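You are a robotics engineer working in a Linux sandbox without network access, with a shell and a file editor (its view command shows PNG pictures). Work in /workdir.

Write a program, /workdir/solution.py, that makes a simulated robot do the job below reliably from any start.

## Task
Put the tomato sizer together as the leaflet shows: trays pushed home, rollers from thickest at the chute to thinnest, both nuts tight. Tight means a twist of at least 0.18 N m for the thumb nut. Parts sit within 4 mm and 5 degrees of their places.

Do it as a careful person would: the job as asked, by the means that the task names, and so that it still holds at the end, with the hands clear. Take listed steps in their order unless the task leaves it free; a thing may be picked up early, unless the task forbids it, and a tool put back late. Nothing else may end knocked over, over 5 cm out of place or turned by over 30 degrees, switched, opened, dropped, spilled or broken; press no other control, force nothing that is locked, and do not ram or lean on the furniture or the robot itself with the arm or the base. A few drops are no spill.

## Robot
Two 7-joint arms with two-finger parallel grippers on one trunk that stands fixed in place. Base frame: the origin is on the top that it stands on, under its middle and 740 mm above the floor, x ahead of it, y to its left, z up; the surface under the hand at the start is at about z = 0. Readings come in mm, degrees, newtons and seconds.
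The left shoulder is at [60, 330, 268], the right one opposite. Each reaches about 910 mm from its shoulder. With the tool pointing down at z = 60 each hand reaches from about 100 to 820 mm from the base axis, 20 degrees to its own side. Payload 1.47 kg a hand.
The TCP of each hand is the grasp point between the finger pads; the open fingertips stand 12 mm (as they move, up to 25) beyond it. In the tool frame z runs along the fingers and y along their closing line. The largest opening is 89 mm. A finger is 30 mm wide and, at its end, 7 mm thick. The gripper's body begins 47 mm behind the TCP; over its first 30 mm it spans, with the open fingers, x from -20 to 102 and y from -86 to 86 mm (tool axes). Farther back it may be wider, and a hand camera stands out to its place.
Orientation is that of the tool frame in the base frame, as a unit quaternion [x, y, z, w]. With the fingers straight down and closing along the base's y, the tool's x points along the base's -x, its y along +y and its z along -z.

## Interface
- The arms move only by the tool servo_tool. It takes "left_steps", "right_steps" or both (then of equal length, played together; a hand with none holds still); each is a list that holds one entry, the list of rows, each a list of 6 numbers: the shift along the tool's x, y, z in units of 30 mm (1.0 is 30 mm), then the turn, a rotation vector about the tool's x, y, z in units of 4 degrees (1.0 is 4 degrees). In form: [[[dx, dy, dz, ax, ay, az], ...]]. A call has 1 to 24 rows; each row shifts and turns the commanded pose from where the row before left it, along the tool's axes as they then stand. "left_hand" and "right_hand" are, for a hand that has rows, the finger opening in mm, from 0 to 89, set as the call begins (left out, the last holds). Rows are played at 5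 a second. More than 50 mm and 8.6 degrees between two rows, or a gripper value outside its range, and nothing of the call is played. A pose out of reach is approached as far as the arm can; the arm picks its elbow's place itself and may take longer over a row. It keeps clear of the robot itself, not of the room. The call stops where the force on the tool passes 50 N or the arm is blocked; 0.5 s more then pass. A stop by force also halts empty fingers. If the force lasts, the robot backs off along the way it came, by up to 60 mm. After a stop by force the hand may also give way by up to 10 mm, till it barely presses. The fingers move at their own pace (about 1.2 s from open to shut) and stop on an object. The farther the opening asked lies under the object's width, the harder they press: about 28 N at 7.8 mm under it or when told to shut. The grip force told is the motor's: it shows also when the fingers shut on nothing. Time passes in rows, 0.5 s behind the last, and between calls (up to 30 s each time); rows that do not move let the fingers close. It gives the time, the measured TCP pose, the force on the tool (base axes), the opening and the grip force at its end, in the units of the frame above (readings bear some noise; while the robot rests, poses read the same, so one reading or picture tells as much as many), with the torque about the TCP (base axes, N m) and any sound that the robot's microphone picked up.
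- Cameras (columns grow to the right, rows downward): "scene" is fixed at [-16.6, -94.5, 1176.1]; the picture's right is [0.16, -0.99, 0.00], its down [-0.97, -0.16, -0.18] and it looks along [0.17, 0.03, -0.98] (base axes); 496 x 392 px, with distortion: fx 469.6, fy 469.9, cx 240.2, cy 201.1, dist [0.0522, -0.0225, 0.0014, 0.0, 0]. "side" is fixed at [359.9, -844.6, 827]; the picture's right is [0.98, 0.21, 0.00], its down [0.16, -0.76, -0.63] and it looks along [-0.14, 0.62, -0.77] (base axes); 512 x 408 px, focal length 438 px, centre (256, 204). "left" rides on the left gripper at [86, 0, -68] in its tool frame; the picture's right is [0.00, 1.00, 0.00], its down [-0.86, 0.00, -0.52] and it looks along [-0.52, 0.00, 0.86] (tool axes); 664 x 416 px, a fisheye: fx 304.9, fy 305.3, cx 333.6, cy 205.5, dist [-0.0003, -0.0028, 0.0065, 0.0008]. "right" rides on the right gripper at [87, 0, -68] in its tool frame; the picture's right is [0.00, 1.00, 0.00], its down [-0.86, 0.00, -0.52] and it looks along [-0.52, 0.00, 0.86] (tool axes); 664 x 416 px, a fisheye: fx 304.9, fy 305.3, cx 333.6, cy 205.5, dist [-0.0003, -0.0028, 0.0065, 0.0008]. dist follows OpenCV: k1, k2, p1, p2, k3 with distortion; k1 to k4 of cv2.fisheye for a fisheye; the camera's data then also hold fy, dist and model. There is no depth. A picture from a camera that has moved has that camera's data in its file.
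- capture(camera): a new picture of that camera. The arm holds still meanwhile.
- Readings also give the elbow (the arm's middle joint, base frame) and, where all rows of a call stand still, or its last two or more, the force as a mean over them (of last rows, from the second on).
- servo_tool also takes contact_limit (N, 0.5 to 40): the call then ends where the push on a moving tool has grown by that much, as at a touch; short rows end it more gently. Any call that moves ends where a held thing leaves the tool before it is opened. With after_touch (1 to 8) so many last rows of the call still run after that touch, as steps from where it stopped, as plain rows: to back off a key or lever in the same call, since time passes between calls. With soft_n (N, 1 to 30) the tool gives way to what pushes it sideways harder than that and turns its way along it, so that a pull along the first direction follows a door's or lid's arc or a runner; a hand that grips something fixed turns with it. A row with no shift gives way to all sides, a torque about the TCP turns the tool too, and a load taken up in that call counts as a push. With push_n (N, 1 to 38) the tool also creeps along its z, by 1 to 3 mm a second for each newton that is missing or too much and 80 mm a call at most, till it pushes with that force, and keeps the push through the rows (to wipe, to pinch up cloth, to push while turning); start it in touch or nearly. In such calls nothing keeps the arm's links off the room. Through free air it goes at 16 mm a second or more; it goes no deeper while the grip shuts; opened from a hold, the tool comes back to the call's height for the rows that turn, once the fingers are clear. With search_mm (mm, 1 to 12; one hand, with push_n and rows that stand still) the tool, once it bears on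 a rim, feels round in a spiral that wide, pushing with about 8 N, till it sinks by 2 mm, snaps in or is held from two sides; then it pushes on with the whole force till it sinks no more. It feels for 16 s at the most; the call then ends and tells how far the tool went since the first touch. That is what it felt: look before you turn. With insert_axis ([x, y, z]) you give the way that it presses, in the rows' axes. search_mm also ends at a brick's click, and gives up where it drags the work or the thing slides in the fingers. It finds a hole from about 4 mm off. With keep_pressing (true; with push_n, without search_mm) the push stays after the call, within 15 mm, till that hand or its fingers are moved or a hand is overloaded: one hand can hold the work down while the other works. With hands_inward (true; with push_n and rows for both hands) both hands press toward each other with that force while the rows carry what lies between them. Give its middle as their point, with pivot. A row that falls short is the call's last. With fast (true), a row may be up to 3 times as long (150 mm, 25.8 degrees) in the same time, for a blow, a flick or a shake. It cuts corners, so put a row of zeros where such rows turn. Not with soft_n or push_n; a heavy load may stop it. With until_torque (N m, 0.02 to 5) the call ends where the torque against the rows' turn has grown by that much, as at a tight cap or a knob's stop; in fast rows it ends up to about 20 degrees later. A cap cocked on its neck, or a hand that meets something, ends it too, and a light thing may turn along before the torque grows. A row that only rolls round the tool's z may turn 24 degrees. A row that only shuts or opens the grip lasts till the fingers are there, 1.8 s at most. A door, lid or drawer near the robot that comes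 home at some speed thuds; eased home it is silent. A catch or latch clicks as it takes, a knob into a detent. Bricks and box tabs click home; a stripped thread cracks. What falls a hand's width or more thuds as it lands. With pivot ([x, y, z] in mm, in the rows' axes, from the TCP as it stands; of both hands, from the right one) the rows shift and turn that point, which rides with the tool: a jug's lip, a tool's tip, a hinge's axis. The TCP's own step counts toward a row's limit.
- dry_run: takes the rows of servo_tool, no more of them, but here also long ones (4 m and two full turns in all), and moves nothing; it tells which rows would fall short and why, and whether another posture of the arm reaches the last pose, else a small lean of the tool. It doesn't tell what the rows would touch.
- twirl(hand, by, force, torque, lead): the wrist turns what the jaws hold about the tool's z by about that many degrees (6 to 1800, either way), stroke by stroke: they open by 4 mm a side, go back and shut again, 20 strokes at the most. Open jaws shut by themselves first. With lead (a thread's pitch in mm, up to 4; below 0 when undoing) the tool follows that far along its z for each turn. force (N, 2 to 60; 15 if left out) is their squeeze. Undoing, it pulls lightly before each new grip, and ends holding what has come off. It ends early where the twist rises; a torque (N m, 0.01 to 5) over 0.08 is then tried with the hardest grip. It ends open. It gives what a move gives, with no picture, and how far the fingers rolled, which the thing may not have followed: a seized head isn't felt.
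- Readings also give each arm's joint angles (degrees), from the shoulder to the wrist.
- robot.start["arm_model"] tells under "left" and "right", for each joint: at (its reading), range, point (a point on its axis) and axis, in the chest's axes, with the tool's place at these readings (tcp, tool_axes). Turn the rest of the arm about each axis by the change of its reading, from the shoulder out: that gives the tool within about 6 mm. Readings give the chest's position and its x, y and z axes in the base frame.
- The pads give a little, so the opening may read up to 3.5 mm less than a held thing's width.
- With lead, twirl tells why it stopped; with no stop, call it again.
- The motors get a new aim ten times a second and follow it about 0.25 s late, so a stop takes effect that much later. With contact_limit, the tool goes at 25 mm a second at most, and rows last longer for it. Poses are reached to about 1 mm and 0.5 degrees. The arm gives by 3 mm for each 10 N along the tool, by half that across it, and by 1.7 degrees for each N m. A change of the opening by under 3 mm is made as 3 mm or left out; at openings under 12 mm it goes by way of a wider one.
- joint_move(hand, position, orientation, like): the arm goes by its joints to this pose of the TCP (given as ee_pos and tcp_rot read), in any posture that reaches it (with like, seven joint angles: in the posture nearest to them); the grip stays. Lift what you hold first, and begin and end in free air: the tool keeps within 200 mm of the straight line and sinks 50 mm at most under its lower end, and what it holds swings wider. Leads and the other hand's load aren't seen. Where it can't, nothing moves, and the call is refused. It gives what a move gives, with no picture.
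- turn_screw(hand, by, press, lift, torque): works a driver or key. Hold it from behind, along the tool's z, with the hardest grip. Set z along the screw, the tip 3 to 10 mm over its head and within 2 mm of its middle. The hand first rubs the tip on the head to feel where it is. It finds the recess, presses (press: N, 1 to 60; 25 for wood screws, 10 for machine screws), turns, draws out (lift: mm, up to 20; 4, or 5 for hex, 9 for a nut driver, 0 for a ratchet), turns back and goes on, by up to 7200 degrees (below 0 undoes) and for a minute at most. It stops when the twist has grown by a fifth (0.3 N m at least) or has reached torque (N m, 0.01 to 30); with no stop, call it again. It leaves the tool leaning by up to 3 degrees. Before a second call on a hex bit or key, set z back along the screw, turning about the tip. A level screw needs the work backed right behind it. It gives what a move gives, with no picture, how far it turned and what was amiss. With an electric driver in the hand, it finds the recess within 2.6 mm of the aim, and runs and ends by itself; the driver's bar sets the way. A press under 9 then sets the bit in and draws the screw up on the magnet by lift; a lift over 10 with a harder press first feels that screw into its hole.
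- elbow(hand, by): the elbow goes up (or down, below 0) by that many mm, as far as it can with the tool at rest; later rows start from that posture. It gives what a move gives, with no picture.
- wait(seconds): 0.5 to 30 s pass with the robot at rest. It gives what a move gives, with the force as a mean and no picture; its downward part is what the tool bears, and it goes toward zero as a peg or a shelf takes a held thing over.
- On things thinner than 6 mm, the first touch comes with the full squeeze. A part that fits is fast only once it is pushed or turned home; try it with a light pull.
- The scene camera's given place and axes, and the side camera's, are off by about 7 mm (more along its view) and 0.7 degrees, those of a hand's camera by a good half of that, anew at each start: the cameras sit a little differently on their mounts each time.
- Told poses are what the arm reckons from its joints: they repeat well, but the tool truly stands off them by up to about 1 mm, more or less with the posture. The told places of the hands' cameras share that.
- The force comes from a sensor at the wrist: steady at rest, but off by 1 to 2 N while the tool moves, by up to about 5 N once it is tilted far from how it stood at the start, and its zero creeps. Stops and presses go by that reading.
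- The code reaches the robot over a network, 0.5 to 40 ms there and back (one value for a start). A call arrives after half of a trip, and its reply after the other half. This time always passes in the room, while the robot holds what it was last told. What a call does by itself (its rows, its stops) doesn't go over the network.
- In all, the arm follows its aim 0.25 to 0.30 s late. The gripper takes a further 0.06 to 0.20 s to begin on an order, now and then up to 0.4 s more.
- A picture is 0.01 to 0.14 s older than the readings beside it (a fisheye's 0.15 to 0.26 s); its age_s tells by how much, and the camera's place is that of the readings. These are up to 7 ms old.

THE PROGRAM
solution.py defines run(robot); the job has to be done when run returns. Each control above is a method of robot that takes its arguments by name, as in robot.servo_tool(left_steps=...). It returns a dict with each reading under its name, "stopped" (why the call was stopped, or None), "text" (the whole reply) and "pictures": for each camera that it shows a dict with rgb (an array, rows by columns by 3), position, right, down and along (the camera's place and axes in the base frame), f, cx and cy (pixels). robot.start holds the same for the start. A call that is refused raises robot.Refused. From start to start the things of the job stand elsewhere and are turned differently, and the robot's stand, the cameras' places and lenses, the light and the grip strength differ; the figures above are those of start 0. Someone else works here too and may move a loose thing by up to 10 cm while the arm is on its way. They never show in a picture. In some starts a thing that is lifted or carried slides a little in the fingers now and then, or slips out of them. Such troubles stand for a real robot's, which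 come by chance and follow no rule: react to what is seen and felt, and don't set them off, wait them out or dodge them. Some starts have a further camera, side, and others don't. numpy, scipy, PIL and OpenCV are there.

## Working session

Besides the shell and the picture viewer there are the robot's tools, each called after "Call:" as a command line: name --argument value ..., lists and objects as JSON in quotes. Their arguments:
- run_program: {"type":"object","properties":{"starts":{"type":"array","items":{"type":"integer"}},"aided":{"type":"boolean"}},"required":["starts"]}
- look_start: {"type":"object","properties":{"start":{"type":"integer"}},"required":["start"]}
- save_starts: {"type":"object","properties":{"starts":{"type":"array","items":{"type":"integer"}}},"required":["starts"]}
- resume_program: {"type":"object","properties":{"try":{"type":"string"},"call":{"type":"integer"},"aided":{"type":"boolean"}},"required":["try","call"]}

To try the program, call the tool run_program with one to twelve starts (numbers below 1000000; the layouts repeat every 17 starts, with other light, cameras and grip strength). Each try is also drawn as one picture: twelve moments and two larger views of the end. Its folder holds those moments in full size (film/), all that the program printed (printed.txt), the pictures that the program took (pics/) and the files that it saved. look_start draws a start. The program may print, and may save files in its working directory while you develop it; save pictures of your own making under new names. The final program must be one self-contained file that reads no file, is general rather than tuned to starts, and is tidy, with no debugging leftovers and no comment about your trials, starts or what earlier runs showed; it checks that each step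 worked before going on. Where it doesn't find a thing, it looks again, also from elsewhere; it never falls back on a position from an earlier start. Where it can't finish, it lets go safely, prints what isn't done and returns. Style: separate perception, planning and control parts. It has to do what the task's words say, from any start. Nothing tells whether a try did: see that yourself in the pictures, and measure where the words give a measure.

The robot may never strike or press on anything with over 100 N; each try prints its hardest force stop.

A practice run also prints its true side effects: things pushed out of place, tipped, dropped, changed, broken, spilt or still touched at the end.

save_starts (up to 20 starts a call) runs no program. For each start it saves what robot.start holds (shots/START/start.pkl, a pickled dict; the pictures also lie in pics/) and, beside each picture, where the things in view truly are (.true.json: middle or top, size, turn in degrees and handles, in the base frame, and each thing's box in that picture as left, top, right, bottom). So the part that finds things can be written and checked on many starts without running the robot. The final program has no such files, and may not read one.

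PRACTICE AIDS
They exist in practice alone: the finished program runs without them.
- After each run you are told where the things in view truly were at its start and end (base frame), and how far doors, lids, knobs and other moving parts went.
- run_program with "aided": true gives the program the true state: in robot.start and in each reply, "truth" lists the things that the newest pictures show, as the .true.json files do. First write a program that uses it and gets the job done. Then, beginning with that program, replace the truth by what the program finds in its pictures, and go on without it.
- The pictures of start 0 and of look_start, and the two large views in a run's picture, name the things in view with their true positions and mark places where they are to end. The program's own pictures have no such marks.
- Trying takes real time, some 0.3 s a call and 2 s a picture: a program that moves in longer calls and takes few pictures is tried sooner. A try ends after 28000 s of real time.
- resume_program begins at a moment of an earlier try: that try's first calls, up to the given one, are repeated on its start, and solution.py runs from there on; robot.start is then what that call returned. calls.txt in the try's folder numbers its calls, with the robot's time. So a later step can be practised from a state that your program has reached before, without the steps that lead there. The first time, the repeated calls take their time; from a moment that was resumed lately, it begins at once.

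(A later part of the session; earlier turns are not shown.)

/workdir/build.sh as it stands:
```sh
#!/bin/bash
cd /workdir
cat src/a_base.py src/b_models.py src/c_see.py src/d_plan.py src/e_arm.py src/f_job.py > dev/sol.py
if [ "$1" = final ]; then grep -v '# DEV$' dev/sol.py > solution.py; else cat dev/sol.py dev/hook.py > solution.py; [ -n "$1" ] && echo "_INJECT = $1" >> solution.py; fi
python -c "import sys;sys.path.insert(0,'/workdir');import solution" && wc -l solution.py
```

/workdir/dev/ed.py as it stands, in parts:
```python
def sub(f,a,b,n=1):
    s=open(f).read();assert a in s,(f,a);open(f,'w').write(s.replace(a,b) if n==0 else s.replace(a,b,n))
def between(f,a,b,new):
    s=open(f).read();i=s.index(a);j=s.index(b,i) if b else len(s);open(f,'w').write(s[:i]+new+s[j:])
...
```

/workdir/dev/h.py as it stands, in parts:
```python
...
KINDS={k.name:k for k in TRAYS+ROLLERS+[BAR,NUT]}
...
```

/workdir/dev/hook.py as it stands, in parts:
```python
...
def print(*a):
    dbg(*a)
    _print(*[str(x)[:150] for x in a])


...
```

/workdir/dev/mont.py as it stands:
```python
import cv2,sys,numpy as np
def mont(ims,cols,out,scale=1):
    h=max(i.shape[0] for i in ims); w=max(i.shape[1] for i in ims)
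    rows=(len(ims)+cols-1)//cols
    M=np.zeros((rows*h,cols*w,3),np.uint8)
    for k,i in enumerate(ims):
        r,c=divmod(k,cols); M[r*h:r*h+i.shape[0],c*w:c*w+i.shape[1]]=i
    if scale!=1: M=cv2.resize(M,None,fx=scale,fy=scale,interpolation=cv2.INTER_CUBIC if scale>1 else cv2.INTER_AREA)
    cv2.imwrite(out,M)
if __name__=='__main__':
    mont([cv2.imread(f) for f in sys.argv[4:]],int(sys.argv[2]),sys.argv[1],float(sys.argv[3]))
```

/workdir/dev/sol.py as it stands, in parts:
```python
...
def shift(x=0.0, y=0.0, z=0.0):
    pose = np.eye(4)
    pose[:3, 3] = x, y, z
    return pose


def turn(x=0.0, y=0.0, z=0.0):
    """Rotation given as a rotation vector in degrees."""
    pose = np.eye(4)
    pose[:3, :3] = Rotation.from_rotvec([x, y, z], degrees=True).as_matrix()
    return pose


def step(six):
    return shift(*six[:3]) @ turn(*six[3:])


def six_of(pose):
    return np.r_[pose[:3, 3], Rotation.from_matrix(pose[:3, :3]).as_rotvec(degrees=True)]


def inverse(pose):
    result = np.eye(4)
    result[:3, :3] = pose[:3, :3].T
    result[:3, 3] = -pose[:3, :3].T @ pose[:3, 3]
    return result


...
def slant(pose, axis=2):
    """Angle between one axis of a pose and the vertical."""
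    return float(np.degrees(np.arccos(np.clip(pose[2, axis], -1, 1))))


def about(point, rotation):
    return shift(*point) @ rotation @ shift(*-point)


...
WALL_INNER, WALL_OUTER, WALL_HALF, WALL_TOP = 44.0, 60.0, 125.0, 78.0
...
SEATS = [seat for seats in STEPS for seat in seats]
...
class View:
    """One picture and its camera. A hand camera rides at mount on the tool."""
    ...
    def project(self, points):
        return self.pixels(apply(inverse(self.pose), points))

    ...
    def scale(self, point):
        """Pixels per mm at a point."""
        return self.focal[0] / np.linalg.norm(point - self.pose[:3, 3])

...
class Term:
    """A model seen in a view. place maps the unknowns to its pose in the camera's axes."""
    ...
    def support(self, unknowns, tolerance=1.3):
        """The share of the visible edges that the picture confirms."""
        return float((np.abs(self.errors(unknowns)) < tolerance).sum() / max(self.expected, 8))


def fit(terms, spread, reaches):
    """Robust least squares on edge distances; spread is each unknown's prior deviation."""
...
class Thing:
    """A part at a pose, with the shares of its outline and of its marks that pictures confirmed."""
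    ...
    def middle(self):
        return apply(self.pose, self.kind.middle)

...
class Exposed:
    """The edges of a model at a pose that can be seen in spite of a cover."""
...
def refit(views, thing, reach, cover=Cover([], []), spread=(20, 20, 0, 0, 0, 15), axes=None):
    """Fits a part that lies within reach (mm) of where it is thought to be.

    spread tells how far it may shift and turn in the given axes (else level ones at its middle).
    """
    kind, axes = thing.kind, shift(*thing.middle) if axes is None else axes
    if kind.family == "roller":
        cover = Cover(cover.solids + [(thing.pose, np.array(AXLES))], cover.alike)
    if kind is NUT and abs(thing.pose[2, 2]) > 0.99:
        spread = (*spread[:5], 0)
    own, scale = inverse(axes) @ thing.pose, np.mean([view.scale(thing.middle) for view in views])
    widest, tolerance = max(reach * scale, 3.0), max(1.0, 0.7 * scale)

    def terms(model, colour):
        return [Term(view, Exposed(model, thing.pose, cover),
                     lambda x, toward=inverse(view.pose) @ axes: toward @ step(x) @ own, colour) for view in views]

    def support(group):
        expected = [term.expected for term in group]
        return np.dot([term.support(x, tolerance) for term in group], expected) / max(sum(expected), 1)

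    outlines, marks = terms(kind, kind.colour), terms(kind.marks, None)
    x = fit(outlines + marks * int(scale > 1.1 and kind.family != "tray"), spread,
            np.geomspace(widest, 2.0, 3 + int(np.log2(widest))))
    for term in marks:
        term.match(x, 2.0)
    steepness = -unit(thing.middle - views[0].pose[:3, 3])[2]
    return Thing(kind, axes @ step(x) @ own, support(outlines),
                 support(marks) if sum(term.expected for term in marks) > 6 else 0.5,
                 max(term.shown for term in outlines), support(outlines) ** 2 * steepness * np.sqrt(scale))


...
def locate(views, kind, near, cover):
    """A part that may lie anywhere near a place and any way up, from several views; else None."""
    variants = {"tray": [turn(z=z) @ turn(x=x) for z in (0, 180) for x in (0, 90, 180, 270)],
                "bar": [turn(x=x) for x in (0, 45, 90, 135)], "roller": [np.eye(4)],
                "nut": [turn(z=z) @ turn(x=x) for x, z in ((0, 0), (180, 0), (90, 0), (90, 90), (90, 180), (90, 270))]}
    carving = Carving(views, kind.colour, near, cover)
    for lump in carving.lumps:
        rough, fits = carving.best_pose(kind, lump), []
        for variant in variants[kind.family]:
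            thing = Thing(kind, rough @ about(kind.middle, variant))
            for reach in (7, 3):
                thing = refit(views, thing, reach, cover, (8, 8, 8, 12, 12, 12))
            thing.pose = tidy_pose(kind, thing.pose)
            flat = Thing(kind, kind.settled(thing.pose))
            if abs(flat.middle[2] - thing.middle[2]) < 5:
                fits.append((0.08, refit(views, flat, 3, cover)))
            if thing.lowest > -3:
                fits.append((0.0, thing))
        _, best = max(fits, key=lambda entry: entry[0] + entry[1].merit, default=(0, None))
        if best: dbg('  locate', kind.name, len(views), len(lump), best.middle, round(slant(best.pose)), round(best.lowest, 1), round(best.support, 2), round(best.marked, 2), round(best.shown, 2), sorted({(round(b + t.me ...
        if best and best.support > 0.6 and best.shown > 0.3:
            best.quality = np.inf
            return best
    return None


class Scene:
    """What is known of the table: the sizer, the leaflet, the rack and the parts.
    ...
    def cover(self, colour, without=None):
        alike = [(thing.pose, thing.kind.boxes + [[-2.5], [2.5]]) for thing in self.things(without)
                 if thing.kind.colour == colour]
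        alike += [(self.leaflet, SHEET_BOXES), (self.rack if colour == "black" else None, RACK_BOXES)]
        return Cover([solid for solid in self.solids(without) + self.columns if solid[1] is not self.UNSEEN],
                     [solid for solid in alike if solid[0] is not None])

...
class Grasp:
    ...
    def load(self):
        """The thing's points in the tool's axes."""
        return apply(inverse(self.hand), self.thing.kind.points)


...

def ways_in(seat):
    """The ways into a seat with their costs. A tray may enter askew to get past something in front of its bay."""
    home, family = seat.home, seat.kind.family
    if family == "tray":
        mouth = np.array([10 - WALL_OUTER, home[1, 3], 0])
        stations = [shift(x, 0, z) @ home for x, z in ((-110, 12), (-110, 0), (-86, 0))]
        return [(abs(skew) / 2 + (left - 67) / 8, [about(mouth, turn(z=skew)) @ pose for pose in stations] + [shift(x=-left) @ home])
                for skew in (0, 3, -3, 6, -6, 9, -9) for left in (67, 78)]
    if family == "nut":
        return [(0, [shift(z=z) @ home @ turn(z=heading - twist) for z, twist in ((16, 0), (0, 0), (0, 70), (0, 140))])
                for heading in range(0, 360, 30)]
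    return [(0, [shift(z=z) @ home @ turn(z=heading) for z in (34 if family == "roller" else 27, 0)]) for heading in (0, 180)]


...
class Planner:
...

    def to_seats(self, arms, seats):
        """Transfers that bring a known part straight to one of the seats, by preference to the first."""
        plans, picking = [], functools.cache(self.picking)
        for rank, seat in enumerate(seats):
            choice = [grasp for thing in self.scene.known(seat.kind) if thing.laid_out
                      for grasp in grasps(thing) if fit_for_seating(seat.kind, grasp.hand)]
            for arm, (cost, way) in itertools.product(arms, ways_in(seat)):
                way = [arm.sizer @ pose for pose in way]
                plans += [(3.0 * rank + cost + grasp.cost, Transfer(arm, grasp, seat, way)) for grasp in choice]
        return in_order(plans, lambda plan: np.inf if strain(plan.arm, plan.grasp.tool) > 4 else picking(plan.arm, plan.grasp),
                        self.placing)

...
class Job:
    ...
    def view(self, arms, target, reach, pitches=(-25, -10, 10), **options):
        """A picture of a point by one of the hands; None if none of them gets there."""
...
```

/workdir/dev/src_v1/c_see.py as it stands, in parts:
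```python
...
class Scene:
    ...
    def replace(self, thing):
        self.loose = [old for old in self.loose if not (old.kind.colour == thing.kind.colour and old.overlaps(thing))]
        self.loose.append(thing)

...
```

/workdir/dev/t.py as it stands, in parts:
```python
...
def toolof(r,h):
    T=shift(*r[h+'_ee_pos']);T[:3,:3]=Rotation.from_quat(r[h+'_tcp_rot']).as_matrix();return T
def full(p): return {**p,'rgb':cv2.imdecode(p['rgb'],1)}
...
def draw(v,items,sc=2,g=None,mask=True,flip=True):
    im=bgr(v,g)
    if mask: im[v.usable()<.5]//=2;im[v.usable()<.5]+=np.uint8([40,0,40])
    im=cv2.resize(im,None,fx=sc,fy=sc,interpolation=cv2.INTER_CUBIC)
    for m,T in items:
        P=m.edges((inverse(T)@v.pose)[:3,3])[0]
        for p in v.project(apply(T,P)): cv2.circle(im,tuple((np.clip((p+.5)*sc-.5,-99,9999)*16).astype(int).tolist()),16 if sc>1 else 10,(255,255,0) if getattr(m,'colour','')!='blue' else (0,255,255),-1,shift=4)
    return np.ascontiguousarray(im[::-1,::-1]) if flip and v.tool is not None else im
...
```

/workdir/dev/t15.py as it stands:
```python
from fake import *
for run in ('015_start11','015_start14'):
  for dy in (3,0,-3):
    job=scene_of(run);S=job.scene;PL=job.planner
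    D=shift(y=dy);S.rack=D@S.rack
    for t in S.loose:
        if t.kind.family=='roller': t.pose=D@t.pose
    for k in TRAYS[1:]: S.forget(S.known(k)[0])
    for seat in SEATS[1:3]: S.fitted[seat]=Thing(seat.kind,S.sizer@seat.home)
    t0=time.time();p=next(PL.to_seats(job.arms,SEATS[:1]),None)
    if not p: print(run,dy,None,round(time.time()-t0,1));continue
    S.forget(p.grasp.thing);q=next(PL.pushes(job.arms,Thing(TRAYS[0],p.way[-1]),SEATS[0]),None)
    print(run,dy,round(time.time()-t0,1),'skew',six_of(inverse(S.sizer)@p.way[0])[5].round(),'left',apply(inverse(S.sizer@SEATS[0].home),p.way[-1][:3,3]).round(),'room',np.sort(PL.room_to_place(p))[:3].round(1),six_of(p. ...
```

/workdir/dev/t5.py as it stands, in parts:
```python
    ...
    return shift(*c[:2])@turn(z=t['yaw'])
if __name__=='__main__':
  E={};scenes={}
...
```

View /workdir/v/m1.png

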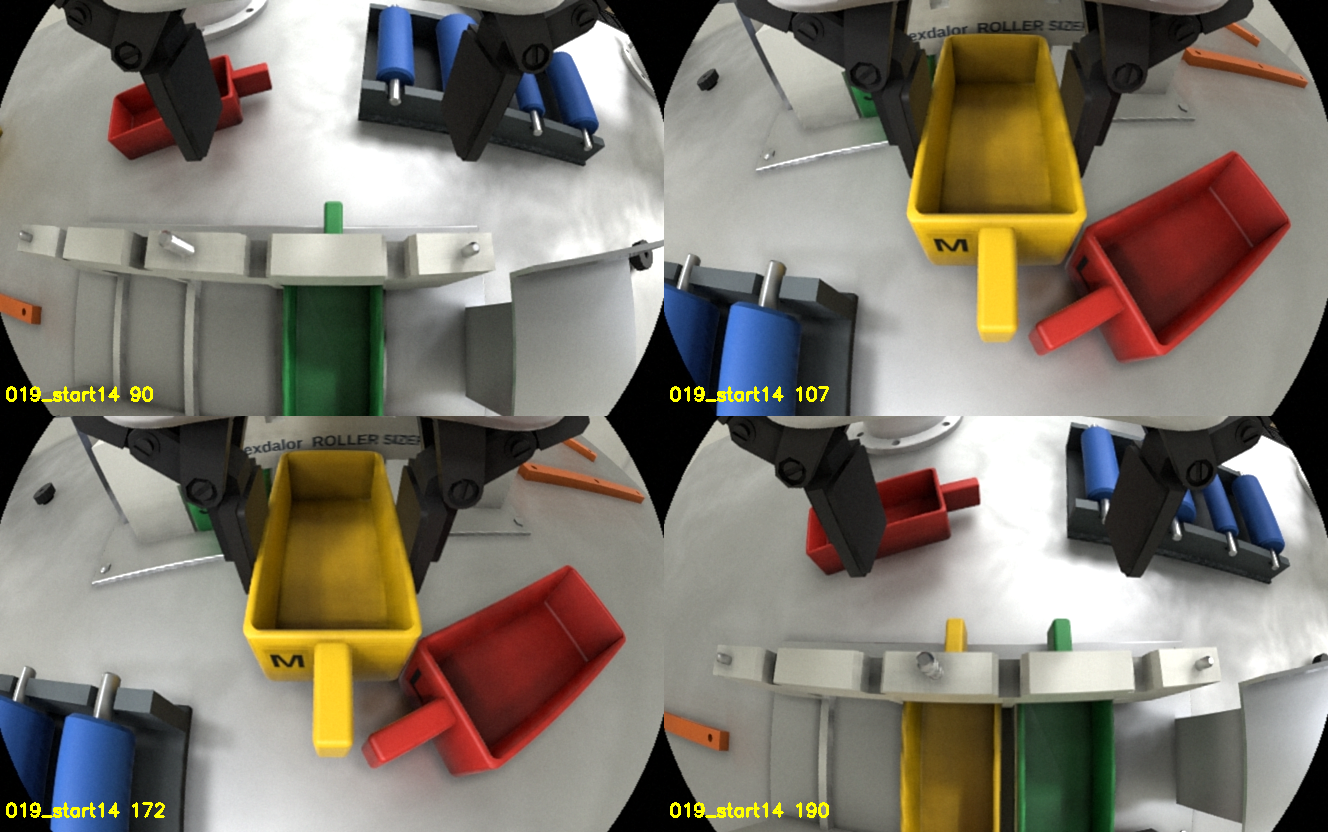

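```bash
cd /workdir/dev && python h.py calls 019_start14 477 495 | cut -c1-200; cat fake.py; cat t.py; cd .. && python dev/h.py pics 019_start14 483 488 492
```

```text
477 servo_tool 5 {} 883.0 [521.0, -574.2, 102.5] [-0.4, 0.5, 0.8] 23.5 [-37  19  10 115  -4  46 -25] ['stops so far: 1, the hardest at 50 N']
478 dry_run 24 {} ['every row is in reach']
479 servo_tool 24 {'right_hand': 89.0} 889.2 [490.2, -591.9, 244.8] [-0.1, 0.8, 0.7] 88.8 [-26   6  -6 108   1  67 112] ['stops so far: 1, the hardest at 50 N']
480 servo_tool 2 {'right_hand': 89.0} 890.1 [489.6, -593.0, 250.8] [0.0, 0.8, 0.7] 88.8 [-26   6  -6 107   1  68 118] ['stops so far: 1, the hardest at 50 N']
481 wait 0 {'seconds': 0.5} 891.2 [489.6, -592.9, 250.6] [0.1, 0.8, 0.7] 88.8 [-26   6  -6 107   1  68 118] ['stops so far: 1, the hardest at 50 N']
482 capture {'camera': 'right'}
483 dry_run 24 {} ['every row is in reach']
484 servo_tool 24 {'right_hand': 89.0} 896.7 [509.5, -559.4, 250.8] [-0.4, 0.7, 0.9] 88.8 [-28   6   0 106   0  68 -27] ['stops so far: 1, the hardest at 50 N']
485 servo_tool 15 {'right_hand': 89.0} 900.2 [520.8, -538.8, 251.1] [-0.2, 1.0, 0.6] 88.8 [ -29    6    4  106    0   68 -114] ['stops so far: 1, the hardest at 50 N']
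486 wait 0 {'seconds': 0.5} 901.3 [520.7, -538.8, 251.0] [-0.1, 1.1, 0.6] 88.8 [ -29    6    4  106    0   68 -114] ['stops so far: 1, the hardest at 50 N']
487 capture {'camera': 'right'}
488 dry_run 24 {} ['every row is in reach']
489 servo_tool 24 {'right_hand': 89.0} 906.8 [521.0, -596.9, 251.4] [-0.3, 0.5, 0.7] 88.8 [-28  11  -3 100   1  69  27] ['stops so far: 1, the hardest at 50 N']
490 servo_tool 6 {'right_hand': 89.0} 908.5 [521.0, -610.2, 251.0] [-0.5, 0.7, 0.5] 88.8 [-26  12  -6  98   2  70  57] ['stops so far: 1, the hardest at 50 N']
491 wait 0 {'seconds': 0.5} 909.5 [520.9, -610.1, 251.0] [-0.5, 0.7, 0.5] 88.8 [-26  12  -6  98   2  70  57] ['stops so far: 1, the hardest at 50 N']
492 capture {'camera': 'right'}
493 note examine
494 servo_tool 16 {'right_hand': 89.0} 915.6 [145.4, -649.6, 317.9] [-0.3, 0.4, 0.6] 88.8 [-46 -32 -22 129 -12  81  12] ['stops so far: 1, the hardest at 50 N']
from h import *
import sol
sol.dbg=lambda *a:print(*a)
sol.note=lambda *a,**k:None
class FakeRobot:
    class Refused(Exception): pass
    def __init__(s,start): s.start=start
def scene_of(run,skip=()):
    L=load(run);start=L[0][2];job=Job(FakeRobot(start));S=job.scene
    F=[r['sizer'] for n,kw,r in L if n=='note' and 'sizer' in r][0];S.sizer=F
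    for a in job.arms: a.sizer=F
    T={}
    for n,kw,r in L[:62]:
        for t in (r.get('truth') or []) if n!='note' else []: T.setdefault((t['name'],tuple(np.round(np.array(t['centre'])/20))),t)
    trays=list(TRAYS)
    for t in T.values():
        c=np.array(t['centre'],float);n=t['name']
        if 'tray' in n and trays: S.loose.append(Thing(trays.pop(0),shift(*c[:2])@turn(z=t['yaw']+90)@shift(14)))
        elif n=='roller rack': S.rack=shift(*c[:2])@turn(z=t['yaw']+90);S.rack_filled=4
        elif 'roller' in n and n in KINDS: S.loose.append(Thing(KINDS[n],shift(*c)@turn(z=t['yaw']+90)))
        elif n in KINDS: S.loose.append(Thing(KINDS[n],shift(*c[:2])@turn(z=t['yaw'])))
        elif n=='leaflet' and S.leaflet is None: S.leaflet=shift(*c[:2])@turn(z=t['yaw']+90)@shift(-96)@SHEET
    return job
def fit_up_to(job,k):
    S=job.scene
    for seat in SEATS[:k]:
        S.forget(S.known(seat.kind)[0]);S.fitted[seat]=Thing(seat.kind,S.sizer@seat.home)
def show(plan):
    g=plan.grasp
    return (plan.arm.side,'seat' if plan.seat else 'aside','grasp slant',round(slant(g.tool@DOWN)),'w',g.width,g.opening,'-> slant',round(slant(plan.way[-1])),'tool',round(slant(plan.tools()[-1]@DOWN)),'fall',round(Thing(g.thing.kind,plan.way[-1]).lowest,1),'at',plan.way[-1][:2,3].round().tolist(),'settles',round(slant(g.thing.kind.settled(plan.way[-1]))))
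import sys,glob,json,time,pickle; sys.path.insert(0,'/workdir/dev')
from mont import mont
from sol import *
np.set_printoptions(precision=2,suppress=True,linewidth=220)
def toolof(r,h):
    T=shift(*r[h+'_ee_pos']);T[:3,:3]=Rotation.from_quat(r[h+'_tcp_rot']).as_matrix();return T
def full(p): return {**p,'rgb':cv2.imdecode(p['rgb'],1)}
def views(run,want=None):
    L=pickle.load(open(f'/workdir/runs/{run}/log.pkl','rb'));out=[];tag='';last=L[0][2]
    for i,(n,kw,r) in enumerate(L):
        if n=='tag': tag=kw
        elif n=='capture':
            c=kw['camera']
            t=tag if c in('left','right') else c
            if want and not t.startswith(want): continue
            p=full(r['pictures'][c])
            v=View(p,toolof(last,c),last[c+'_finger_gap'],HAND_CAMERA) if c in('left','right') else View(p)
            v.side=c;v.tag=t;v.truth=r.get('truth');v.n=i;out.append(v)
        elif 'left_ee_pos' in r: last=r
    return out
def remount(v,m): v.mount=m;v.pose=v.tool@m;v._cache={}
def bgr(v,g=None):
    g=g or 150/v.level
    return np.clip(v.picture['rgb'][...,::-1].astype(float)*g,0,255).astype(np.uint8)
def draw(v,items,sc=2,g=None,mask=True,flip=True):
    im=bgr(v,g)
    if mask: im[v.usable()<.5]//=2;im[v.usable()<.5]+=np.uint8([40,0,40])
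    im=cv2.resize(im,None,fx=sc,fy=sc,interpolation=cv2.INTER_CUBIC)
    for m,T in items:
        P=m.edges((inverse(T)@v.pose)[:3,3])[0]
        for p in v.project(apply(T,P)): cv2.circle(im,tuple((np.clip((p+.5)*sc-.5,-99,9999)*16).astype(int).tolist()),16 if sc>1 else 10,(255,255,0) if getattr(m,'colour','')!='blue' else (0,255,255),-1,shift=4)
    return np.ascontiguousarray(im[::-1,::-1]) if flip and v.tool is not None else im
G=[r.split('/')[-1] for r in sorted(glob.glob('/workdir/runs/01[01]_*'),key=lambda r:int(r.split('start')[1]))]
FR={0:(350,-105),1:(398,-354),2:(403,45),3:(402,-152),4:(398,-151),5:(402,48),6:(397,-54),7:(400,-52),8:(400,-3),9:(402,-157),10:(398,-452),11:(353,-59),12:(401,-448),13:(396,-59),14:(396,-252),15:(400,-154),16:(350,-102)}
def layout(run): return int(run.split('start')[1])%17
```

View /workdir/v/m1.png

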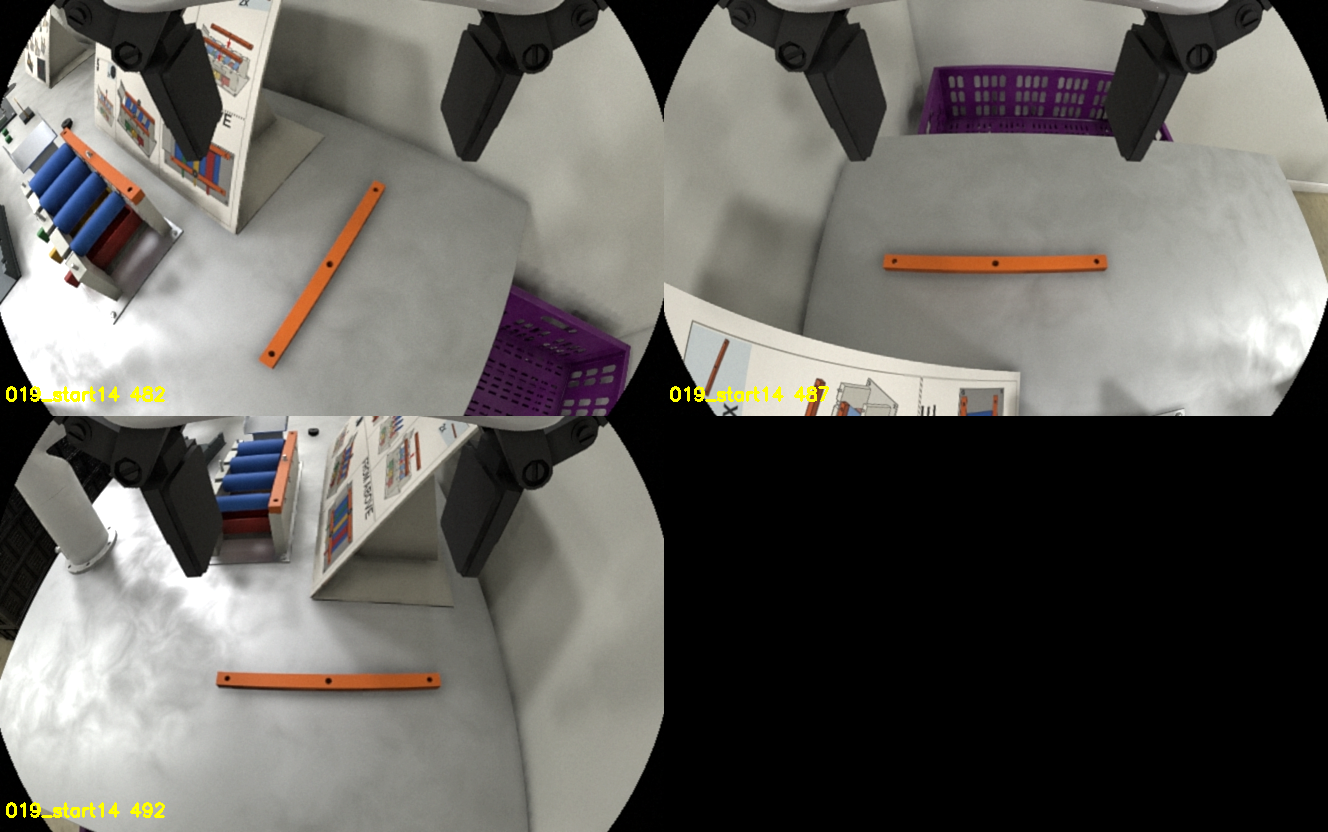

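```bash
cd /workdir/dev && cat ed.py && cat > e4.py <<'EOF'
from ed import *
# refit: slack for each view
sub(C,'''    spread tells how far it may shift and turn in the given axes (else level ones at its middle).
    """''','''    spread tells how far it may shift and turn in the given axes (else level ones at its middle).
    Of several views, each may point a little amiss.
    """''')
sub(C,'''    def terms(model, colour):
        return [Term(view, Exposed(model, thing.pose, cover),
                     lambda x, toward=inverse(view.pose) @ axes: toward @ step(x) @ own, colour) for view in views]
''','''    def seen_from(view, k):
        toward = inverse(view.pose) @ axes
        return lambda x: turn(*x[6 + 2 * k:8 + 2 * k]) @ toward @ step(x[:6]) @ own

    def terms(model, colour):
        return [Term(view, Exposed(model, thing.pose, cover), seen_from(view, k), colour) for k, view in enumerate(views)]
''')
sub(C,'''    x = fit(outlines + marks * int(scale > 1.1 and kind.family != "tray"), spread,
            np.geomspace(widest, 2.0, 3 + int(np.log2(widest))))''','''    slack = [0.03 * (len(views) > 1)] * 2 * len(views)
    x = fit(outlines + marks * int(scale > 1.1 and kind.family != "tray"), [*spread, *slack],
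            np.geomspace(widest, 2.0, 3 + int(np.log2(widest))))''')
sub(C,"return Thing(kind, axes @ step(x) @ own, support(outlines),","return Thing(kind, axes @ step(x[:6]) @ own, support(outlines),")
sub(C,'''            if abs(flat.middle[2] - thing.middle[2]) < 5:
                fits.append((0.08, refit(views, flat, 3, cover)))
            if thing.lowest > -3:
                fits.append((0.0, thing))
        _, best = max(fits, key=lambda entry: entry[0] + entry[1].merit, default=(0, None))
''','''            raised = thing.middle[2] - flat.middle[2]
            if abs(raised) < 5:
                fits.append((0.08, refit(views, flat, 3, cover)))
            if raised > 3 and thing.lowest > -3:
                fits.append((0.0, thing))
        _, best = max(fits, key=lambda entry: entry[0] + entry[1].merit, default=(0, None))
''')
sub(C,"sorted({(round(b + t.merit, 2), round(slant(t.pose))) for b, t in fits})","sorted({(round(float(b + t.merit), 2), round(slant(t.pose))) for b, t in fits})")
# skewed entry
between(P,'def ways_in(seat):','    if family == "nut":\n        return [(0, [shift(z=z)','''def ways_in(seat, skews):
    """The ways into a seat with their costs.

    To get past something in front of its bay, a tray may enter askew and straighten as its nose goes in.
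    """
    home, family = seat.home, seat.kind.family
    if family == "tray":
        mouth = np.array([4 - WALL_OUTER, home[1, 3], 0])
        return [(abs(skew) / 2 + (rest - 67) / 8,
                 [about(mouth, turn(z=np.clip(skew, -most, most))) @ shift(-short, 0, height) @ home
                  for short, height, most in ((110, 12, 9), (110, 0, 9), (95, 0, 9), (85, 0, 4), (rest, 0, 0))])
                for skew in skews for rest in (67, 78)]
''')
sub(P,"def to_seats(self, arms, seats):","def to_seats(self, arms, seats, skews=(0, 3, -3)):")
sub(P,"ways_in(seat)):","ways_in(seat, skews)):")
EOF
python e4.py && cd .. && ./build.sh && cd dev && sed -i 's/PL.to_seats(job.arms,SEATS\[:1\])/PL.to_seats(job.arms,SEATS[:1],(0,3,-3,6,-6,9,-9))/' t15.py && python t15.py
cat > t17.py <<'EOF'
# replays every examine of some runs through locate
from fake import *
import multiprocessing as mp
def cases(run):
    L=load(run);last=L[0][2];V=[]
    for i,(n,kw,r) in enumerate(L):
        if n=='capture': V.append((i,kw['camera'],last,r))
        elif n=='note':
            if kw=='examine': yield run,i,r,V[len(V)-r['views']:]
        elif 'left_ee_pos' in r: last=r
def restore(r):
    S=Scene([np.array([60,-330]),np.array([60,330])]);s=r['scene'];S.sizer,S.leaflet,S.rack=s['sizer'],s['leaflet'],s['rack']
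    S.loose=[Thing(KINDS[n],p) for n,p in s['loose']];S.fitted={[t for t in SEATS if t.name==n][0]:None for n,p in s['fitted']}
    for seat,(n,p) in zip(list(S.fitted),s['fitted']): S.fitted[seat]=Thing(seat.kind,p)
    return S
def mk(r,V): return [View(full(c['pictures'][side]),toolof(last,side),last[side+'_finger_gap'],r['mounts'][side]) for i,side,last,c in V]
def one(c):
    run,i,r,V=c;out=[];sol.dbg=lambda *a:out.append(' '.join(map(str,a)))
    S=restore(r);views=mk(r,V);kind=KINDS[r['kind']];t0=time.time()
    t=len(views)>1 and locate(views,kind,r['target'],S.cover(kind.colour))
    T=[x for v in V for x in v[3].get('truth') or [] if x['name'].split()[-1]==kind.family and np.linalg.norm(np.array(x['centre'][:2])-r['target'][:2])<180]
    ref=t.middle if t else r['target'];T=sorted(T,key=lambda x:np.linalg.norm(x['centre']-ref))[:1]
    return f"{run} {i} {kind.name} {time.time()-t0:.0f}s "+('OK' if t else 'NONE')+f" truth {[(np.round(x['centre']).tolist(),round(x['tilt'])) for x in T]}\n"+'\n'.join('     '+o.replace('locate '+kind.name,'') for o in out)
if __name__=='__main__':
    runs=[r.split('/')[-1] for a in sys.argv[1:] for r in sorted(glob.glob('/workdir/runs/'+a))]
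    C=[c for run in runs for c in cases(run)]
    np.set_printoptions(precision=1)
    for o in mp.Pool(6).imap(one,C): print(o)
EOF
nproc; python t17.py '016*' '017*' '019_start1*' | cut -c1-170
```

```text
def sub(f,a,b,n=1):
    s=open(f).read();assert a in s,(f,a);open(f,'w').write(s.replace(a,b) if n==0 else s.replace(a,b,n))
def between(f,a,b,new):
    s=open(f).read();i=s.index(a);j=s.index(b,i) if b else len(s);open(f,'w').write(s[:i]+new+s[j:])
A0,B,C,P,A,J=['/workdir/src/'+n+'.py' for n in ('a_base','b_models','c_see','d_plan','e_arm','f_job')]
2148 solution.py
015_start11 3 19.1 skew 3.0 left [-78.  -0.   0.] room [3.7 4.3 5.7] [ -4.   0.  37.  -0. -10.  -0.] ('right', 0, array([-168.,   35.,   39.,  -19.,   -0.,  179.]))
015_start11 0 19.4 skew 6.0 left [-78.  -0.   0.] room [2.7 4.3 4.8] [ -4.   0.  37.  -0. -10.  -0.] ('right', 0, array([-168.,   35.,   39.,  -19.,   -0.,  179.]))
015_start11 -3 20.3 skew 9.0 left [-78.  -0.   0.] room [1.7 3.2 5.7] [ -4.   0.  37. -16.   0. 179.] ('right', 0, array([-168.,   35.,   39.,  -19.,   -0.,  179.]))
015_start14 3 5.3 skew 3.0 left [-67.  -0.   0.] room [5.2 5.8 9. ] [-18.   0.  37.  16.  -0. 179.] ('right', 26, array([-152.,   58.,   43.,    0.,   -0.,  180.]))
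015_start14 0 9.1 skew 6.0 left [-67.  -0.   0.] room [5.4 7.5 9. ] [-18.   0.  37.  16.  -0. 179.] ('right', 26, array([-152.,   58.,   43.,    0.,   -0.,  180.]))
015_start14 -3 15.5 skew 6.0 left [-67.  -0.   0.] room [4.6 5.4 7.5] [-18.   0.  37.  16.  -0. 179.] ('right', 26, array([-152.,   58.,   43.,    0.,   -0.,  180.]))
2
016_start11 183 green tray 7s OK truth [([260.0, 2.0, 21.0], 0)]
        3 2081 [274.2   1.5  21. ] 2 2.7 0.69 0.63 1.0 [(0.94, 2), (0.89, 175), (0.77, 3), (0.77, 0)]
016_start11 229 green tray 6s OK truth [([256.0, 1.0, 21.0], 3)]
        3 2511 [270.3   1.   21.5] 5 -0.1 0.69 0.71 1.0 [(0.98, 5), (0.8, 176), (0.77, 0), (0.75, 5)]
016_start11 292 green tray 7s OK truth [([252.0, 1.0, 20.0], 3)]
        3 2565 [265.8   1.1  21.3] 4 0.4 0.68 0.71 1.0 [(0.97, 4), (0.81, 0), (0.74, 176), (0.73, 5)]
016_start11 336 green tray 7s OK truth [([248.0, -1.0, 20.0], 3)]
        3 2794 [261.8  -0.5  21.3] 4 0.3 0.69 0.71 1.0 [(0.97, 4), (0.82, 0), (0.77, 4), (0.76, 157)]
016_start2 238 thick roller 5s OK truth [([245.0, 355.0, 30.0], 11)]
        3 2323 [245.3 355.   30.1] 0 12.9 0.88 0.5 1.0 [(1.08, 0)]
016_start3 274 keeper bar 7s OK truth [([416.0, -462.0, 6.0], 0)]
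        3 1716 [ 416.3 -463.     6. ] 0 -0.0 0.99 0.66 1.0 [(1.34, 0), (0.74, 90), (0.73, 90)]
017_start11 186 green tray 7s OK truth [([248.0, 6.0, 20.0], 3)]
        3 2676 [262.6   4.6  22.1] 4 0.6 0.67 0.78 1.0 [(0.98, 4), (0.8, 4), (0.77, 177), (0.73, 176)]
017_start11 221 green tray 6s NONE truth [([249.0, 7.0, 20.0], 3)]
        3 2313 [263.    6.3  22.6] 6 -0.3 0.6 0.49 1.0 [(0.8, 6), (0.74, 172), (0.55, 158), (0.42, 22)]
017_start11 236 green tray 1s NONE truth []

017_start11 254 green tray 7s OK truth [([249.0, 7.0, 20.0], 3)]
        3 1971 [262.6   6.2  21.4] 3 1.5 0.67 0.83 1.0 [(1.01, 3), (0.81, 2), (0.8, 178), (0.8, 0)]
017_start11 289 green tray 8s OK truth [([249.0, 8.0, 20.0], 3)]
        3 2296 [263.3   7.1  22.5] 5 0.9 0.64 0.68 1.0 [(0.91, 5), (0.79, 3), (0.78, 178), (0.67, 176)]
017_start11 324 green tray 5s OK truth [([249.0, 7.0, 20.0], 3)]
        3 2399 [262.9   6.6  22. ] 4 0.6 0.66 0.7 1.0 [(0.94, 4), (0.77, 4), (0.72, 171), (0.66, 177)]
017_start11 359 green tray 6s OK truth [([249.0, 8.0, 20.0], 3)]
        3 2359 [262.2   6.7  21.6] 4 0.6 0.66 0.73 1.0 [(0.95, 4), (0.85, 0), (0.79, 4), (0.73, 165)]
017_start11 394 green tray 7s NONE truth [([249.0, 8.0, 20.0], 3)]
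        3 2276 [262.8   5.7  22.2] 9 -1.7 0.59 0.42 1.0 [(0.76, 9), (0.72, 171), (0.54, 158), (0.4, 22)]
017_start11 409 green tray 7s OK truth [([249.0, 8.0, 20.0], 3)]
        3 1937 [262.4   6.1  21.3] 3 1.5 0.72 0.81 1.0 [(1.04, 3), (0.85, 178), (0.84, 0), (0.78, 2)]
017_start11 444 green tray 5s NONE truth [([249.0, 8.0, 20.0], 3)]
        3 2314 [261.7   4.9  17. ] 0 -0.0 0.55 0.49 1.0 [(0.82, 0), (0.65, 162), (0.54, 157), (0.42, 23)]
017_start11 459 green tray 6s OK truth [([249.0, 8.0, 20.0], 3)]
        3 1950 [262.4   6.   21.6] 4 0.8 0.65 0.77 1.0 [(0.96, 4), (0.81, 0), (0.79, 178), (0.79, 3)]
017_start11 494 green tray 7s OK truth [([249.0, 8.0, 20.0], 3)]
        3 2327 [262.8   6.2  22. ] 4 0.8 0.65 0.72 1.0 [(0.93, 4), (0.81, 0), (0.76, 171), (0.54, 158)]
017_start11 509 green tray 6s OK truth [([249.0, 8.0, 20.0], 3)]
        3 2032 [263.1   6.   22.2] 3 2.2 0.63 0.82 1.0 [(0.96, 3), (0.76, 178), (0.75, 2), (0.65, 178)]
017_start11 544 green tray 7s OK truth [([249.0, 8.0, 20.0], 3)]
        3 2349 [262.6   7.   22.2] 4 1.1 0.65 0.76 1.0 [(0.96, 4), (0.81, 178), (0.75, 4), (0.68, 176)]
017_start11 579 green tray 7s OK truth [([248.0, 8.0, 20.0], 3)]
        3 2326 [262.7   7.   22.7] 4 1.3 0.63 0.69 1.0 [(0.91, 4), (0.73, 170), (0.68, 175), (0.46, 23)]
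017_start11 614 green tray 7s OK truth [([248.0, 8.0, 20.0], 3)]
        3 2338 [262.8   7.2  22.2] 5 0.5 0.64 0.63 1.0 [(0.9, 5), (0.76, 171), (0.56, 157), (0.44, 23)]
017_start11 629 green tray 5s OK truth [([248.0, 8.0, 20.0], 3)]
        3 2010 [262.9   6.1  22. ] 3 1.8 0.64 0.8 1.0 [(0.96, 3), (0.78, 178), (0.76, 2), (0.66, 178)]
017_start11 664 green tray 6s OK truth [([248.0, 8.0, 20.0], 3)]
        3 2343 [262.5   7.1  22.4] 5 0.5 0.66 0.65 1.0 [(0.92, 5), (0.75, 171), (0.54, 158), (0.42, 22)]
017_start11 679 green tray 5s OK truth [([248.0, 8.0, 20.0], 3)]
        3 2061 [262.5   6.4  21.5] 3 1.5 0.67 0.87 1.0 [(1.02, 3), (0.83, 178), (0.81, 0), (0.79, 2)]
017_start11 714 green tray 7s OK truth [([248.0, 8.0, 20.0], 3)]
        3 2355 [262.6   7.   22.5] 5 0.6 0.63 0.64 1.0 [(0.88, 5), (0.71, 164), (0.63, 176), (0.49, 12)]
017_start11 749 green tray 3s NONE truth [([248.0, 6.0, 20.0], 3)]
        3 2299 [261.7   3.3  26.2] 161 0.2 0.43 0.5 1.0 [(0.63, 161), (0.53, 156), (0.44, 24), (0.28, 90)]
017_start11 764 green tray 7s OK truth [([248.0, 6.0, 20.0], 3)]
        3 1992 [262.    4.8  22.1] 4 1.3 0.69 0.72 1.0 [(0.98, 4), (0.82, 178), (0.75, 3), (0.67, 177)]
017_start28 121 red tray 7s OK truth [([5.0, -159.0, 17.0], 0)]
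        3 5139 [  17.8 -162.4   17. ] 0 0.0 0.91 0.62 1.0 [(1.24, 0), (1.02, 0), (0.96, 180)]
017_start28 182 green tray 7s OK truth [([258.0, 5.0, 21.0], 3)]
        3 2557 [272.1   4.2  23.4] 4 2.3 0.68 0.56 1.0 [(0.9, 4), (0.8, 176), (0.71, 175), (0.71, 5)]
017_start28 218 green tray 6s OK truth [([258.0, 6.0, 21.0], 3)]
        3 2573 [272.2   4.7  22.9] 4 2.2 0.75 0.69 1.0 [(1.03, 4), (0.78, 177), (0.78, 4), (0.75, 176)]
017_start28 254 green tray 7s OK truth [([258.0, 6.0, 21.0], 3)]
        3 2512 [272.2   4.7  23.3] 4 2.4 0.7 0.62 1.0 [(0.94, 4), (0.84, 177), (0.73, 4), (0.71, 176)]
017_start28 290 green tray 7s OK truth [([258.0, 6.0, 21.0], 3)]
        3 2522 [271.9   4.7  22.9] 4 2.2 0.72 0.64 1.0 [(0.98, 4), (0.79, 176), (0.77, 4), (0.73, 176)]
017_start28 326 green tray 6s OK truth [([259.0, 6.0, 21.0], 3)]
        3 2576 [272.    4.5  22.5] 4 1.8 0.74 0.66 1.0 [(1.01, 4), (0.81, 177), (0.76, 4), (0.74, 176)]
017_start28 362 green tray 7s OK truth [([258.0, 6.0, 21.0], 3)]
        3 2556 [272.1   4.5  23.4] 4 2.4 0.68 0.55 1.0 [(0.9, 4), (0.79, 176), (0.7, 175), (0.7, 5)]
017_start28 398 green tray 6s OK truth [([259.0, 6.0, 21.0], 3)]
        3 2510 [271.7   4.6  22.8] 4 2.1 0.74 0.69 1.0 [(1.02, 4), (0.81, 177), (0.78, 4), (0.74, 176)]
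017_start28 434 green tray 6s OK truth [([259.0, 6.0, 21.0], 3)]
        3 2423 [271.9   4.6  22.8] 4 2.1 0.73 0.63 1.0 [(0.98, 4), (0.77, 177), (0.77, 4), (0.74, 176)]
017_start28 470 green tray 6s OK truth [([259.0, 6.0, 21.0], 3)]
        3 2532 [272.    4.8  23. ] 4 2.3 0.73 0.67 1.0 [(1.0, 4), (0.8, 177), (0.75, 4), (0.72, 176)]
017_start28 506 green tray 7s OK truth [([259.0, 6.0, 21.0], 3)]
        3 2562 [271.9   4.7  23.1] 4 2.4 0.71 0.58 1.0 [(0.94, 4), (0.77, 177), (0.74, 4), (0.71, 176)]
017_start28 542 green tray 7s OK truth [([259.0, 6.0, 21.0], 3)]
        3 2551 [271.6   4.7  22.9] 4 2.0 0.73 0.68 1.0 [(1.0, 4), (0.84, 177), (0.75, 4), (0.73, 176)]
017_start28 578 green tray 6s OK truth [([259.0, 6.0, 21.0], 3)]
        3 2530 [271.6   4.5  22.8] 4 2.1 0.73 0.61 1.0 [(0.97, 4), (0.83, 176), (0.72, 4), (0.71, 176)]
017_start28 614 green tray 6s OK truth [([259.0, 6.0, 21.0], 3)]
        3 2533 [271.5   4.6  22.8] 4 1.9 0.71 0.62 1.0 [(0.96, 4), (0.81, 176), (0.73, 176), (0.73, 4)]
017_start28 650 green tray 7s OK truth [([259.0, 6.0, 21.0], 3)]
        3 2444 [271.5   4.6  23. ] 4 2.4 0.72 0.61 1.0 [(0.96, 4), (0.81, 177), (0.74, 4), (0.73, 176)]
017_start28 686 green tray 6s OK truth [([259.0, 6.0, 21.0], 3)]
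        3 2555 [271.6   4.7  22.8] 4 2.0 0.76 0.65 1.0 [(1.02, 4), (0.82, 177), (0.78, 4), (0.75, 176)]
017_start28 722 green tray 7s OK truth [([259.0, 6.0, 21.0], 3)]
        3 2532 [271.7   4.6  23. ] 4 2.3 0.72 0.62 1.0 [(0.97, 4), (0.78, 176), (0.73, 4), (0.72, 176)]
017_start31 200 red tray 6s OK truth [([310.0, -313.0, 21.0], 0)]
        3 3093 [ 324.6 -312.    20.9] 1 2.8 0.87 0.7 1.0 [(1.15, 1), (0.96, 178), (0.91, 1), (0.87, 0)]
019_start1 76 green tray 8s OK truth [([329.0, -560.0, 17.0], 0)]
        3 4383 [ 342.2 -559.8   17. ] 0 0.0 0.91 0.64 1.0 [(1.25, 0), (1.02, 0), (0.99, 179), (0.92, 180)]
019_start11 228 thin roller 4s OK truth [([157.0, 65.0, 30.0], 2)]
        3 1612 [156.8  65.   29.9] 2 14.6 0.93 0.5 1.0 [(1.13, 2)]
019_start14 156 yellow tray 8s OK truth [([271.0, -610.0, 17.0], 0)]
        3 4926 [ 264.8 -597.5   17. ] 0 0.0 0.96 0.91 1.0 [(1.41, 0), (1.17, 0), (1.08, 179), (0.93, 179)]
019_start14 294 thickest roller 6s OK truth [([272.0, -97.0, 37.0], 30)]
        3 2875 [271.2 -97.3  37.3] 29 -0.7 0.97 0.5 1.0 [(1.17, 29)]
019_start14 325 thickest roller 3s OK truth [([242.0, -535.0, 20.0], 11)]
        3 2167 [ 241.8 -534.7   20. ] 0 0.0 0.91 0.5 1.0 [(1.19, 0)]
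019_start14 463 keeper bar 4s OK truth [([580.0, -540.0, 8.0], 1)]
        3 1708 [ 580.  -540.8    6. ] 0 -0.0 0.95 0.62 1.0 [(1.27, 0), (0.88, 78), (0.72, 90)]
019_start14 493 keeper bar 3s OK truth [([521.0, -574.0, 6.0], 0)]
        3 1499 [ 520.5 -574.9    6. ] 0 -0.0 0.69 0.63 1.0 [(1.02, 0), (1.01, 0), (0.97, 90)]
```

```bash
cd /workdir/dev && cat > t18.py <<'EOF'
# draws the locate result of one examine
from t17 import *
def crop(v,items,centre,w):
    im=draw(v,items,sc=4,flip=False,mask=False);c=(v.project(centre[None])[0]*4).astype(int);W=int(w*v.scale(centre)*4)
    im=cv2.copyMakeBorder(im,W,W,W,W,0)[c[1]:c[1]+2*W,c[0]:c[0]+2*W][::-1,::-1];return cv2.resize(im,(500,500),interpolation=cv2.INTER_AREA)
ims=[]
for a in sys.argv[1:]:
    run,n=a.split(':')
    for run,i,r,V in cases(run):
        if abs(i-int(n))<=1:
            S=restore(r);views=mk(r,V);kind=KINDS[r['kind']];cover=S.cover(kind.colour);t=locate(views,kind,r['target'],cover)
            for v in views:
                if t: print(' single',round(refit([v],t,4,cover).support,2),six_of(inverse(t.pose)@refit([v],t,4,cover).pose))
                ims.append(crop(v,[(Exposed(kind,t.pose,cover),t.pose)] if t else [],t.middle if t else r['target'],kind.size[0]*.55+35 if t else 130))
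mont(ims,3,'/workdir/v/m1.png')
EOF
sed -i 's/^if __name__==.__main__.:$/if __name__=="__main__":/' t17.py; python t18.py 019_start14:493 017_start11:394 017_start11:186
```

```text
  locate keeper bar 3 1499 [ 520.49 -574.88    6.  ] 0 -0.0 0.69 0.63 1.0 [(1.02, 0), (1.01, 0), (0.97, 90)]
 single 1.0 [ 0.18  0.72  0.   -0.    0.   -0.13]
 single 0.86 [-0.25 -0.3  -0.    0.   -0.    0.09]
 single 0.51 [ 0.09 -0.22  0.    0.   -0.    0.03]
  locate green tray 3 2276 [262.81   5.73  22.22] 9 -1.7 0.59 0.42 1.0 [(0.76, 9), (0.72, 171), (0.54, 158), (0.4, 22)]
  locate green tray 3 2676 [262.63   4.59  22.06] 4 0.6 0.67 0.78 1.0 [(0.98, 4), (0.8, 4), (0.77, 177), (0.73, 176)]
 single 0.83 [ 0.06 -0.44 -0.02  0.   -0.    0.03]
 single 0.71 [-0.09  0.55  0.03  0.02 -0.01  0.27]
 single 0.54 [ 0.13  0.26  0.   -0.01  0.01 -0.17]
```

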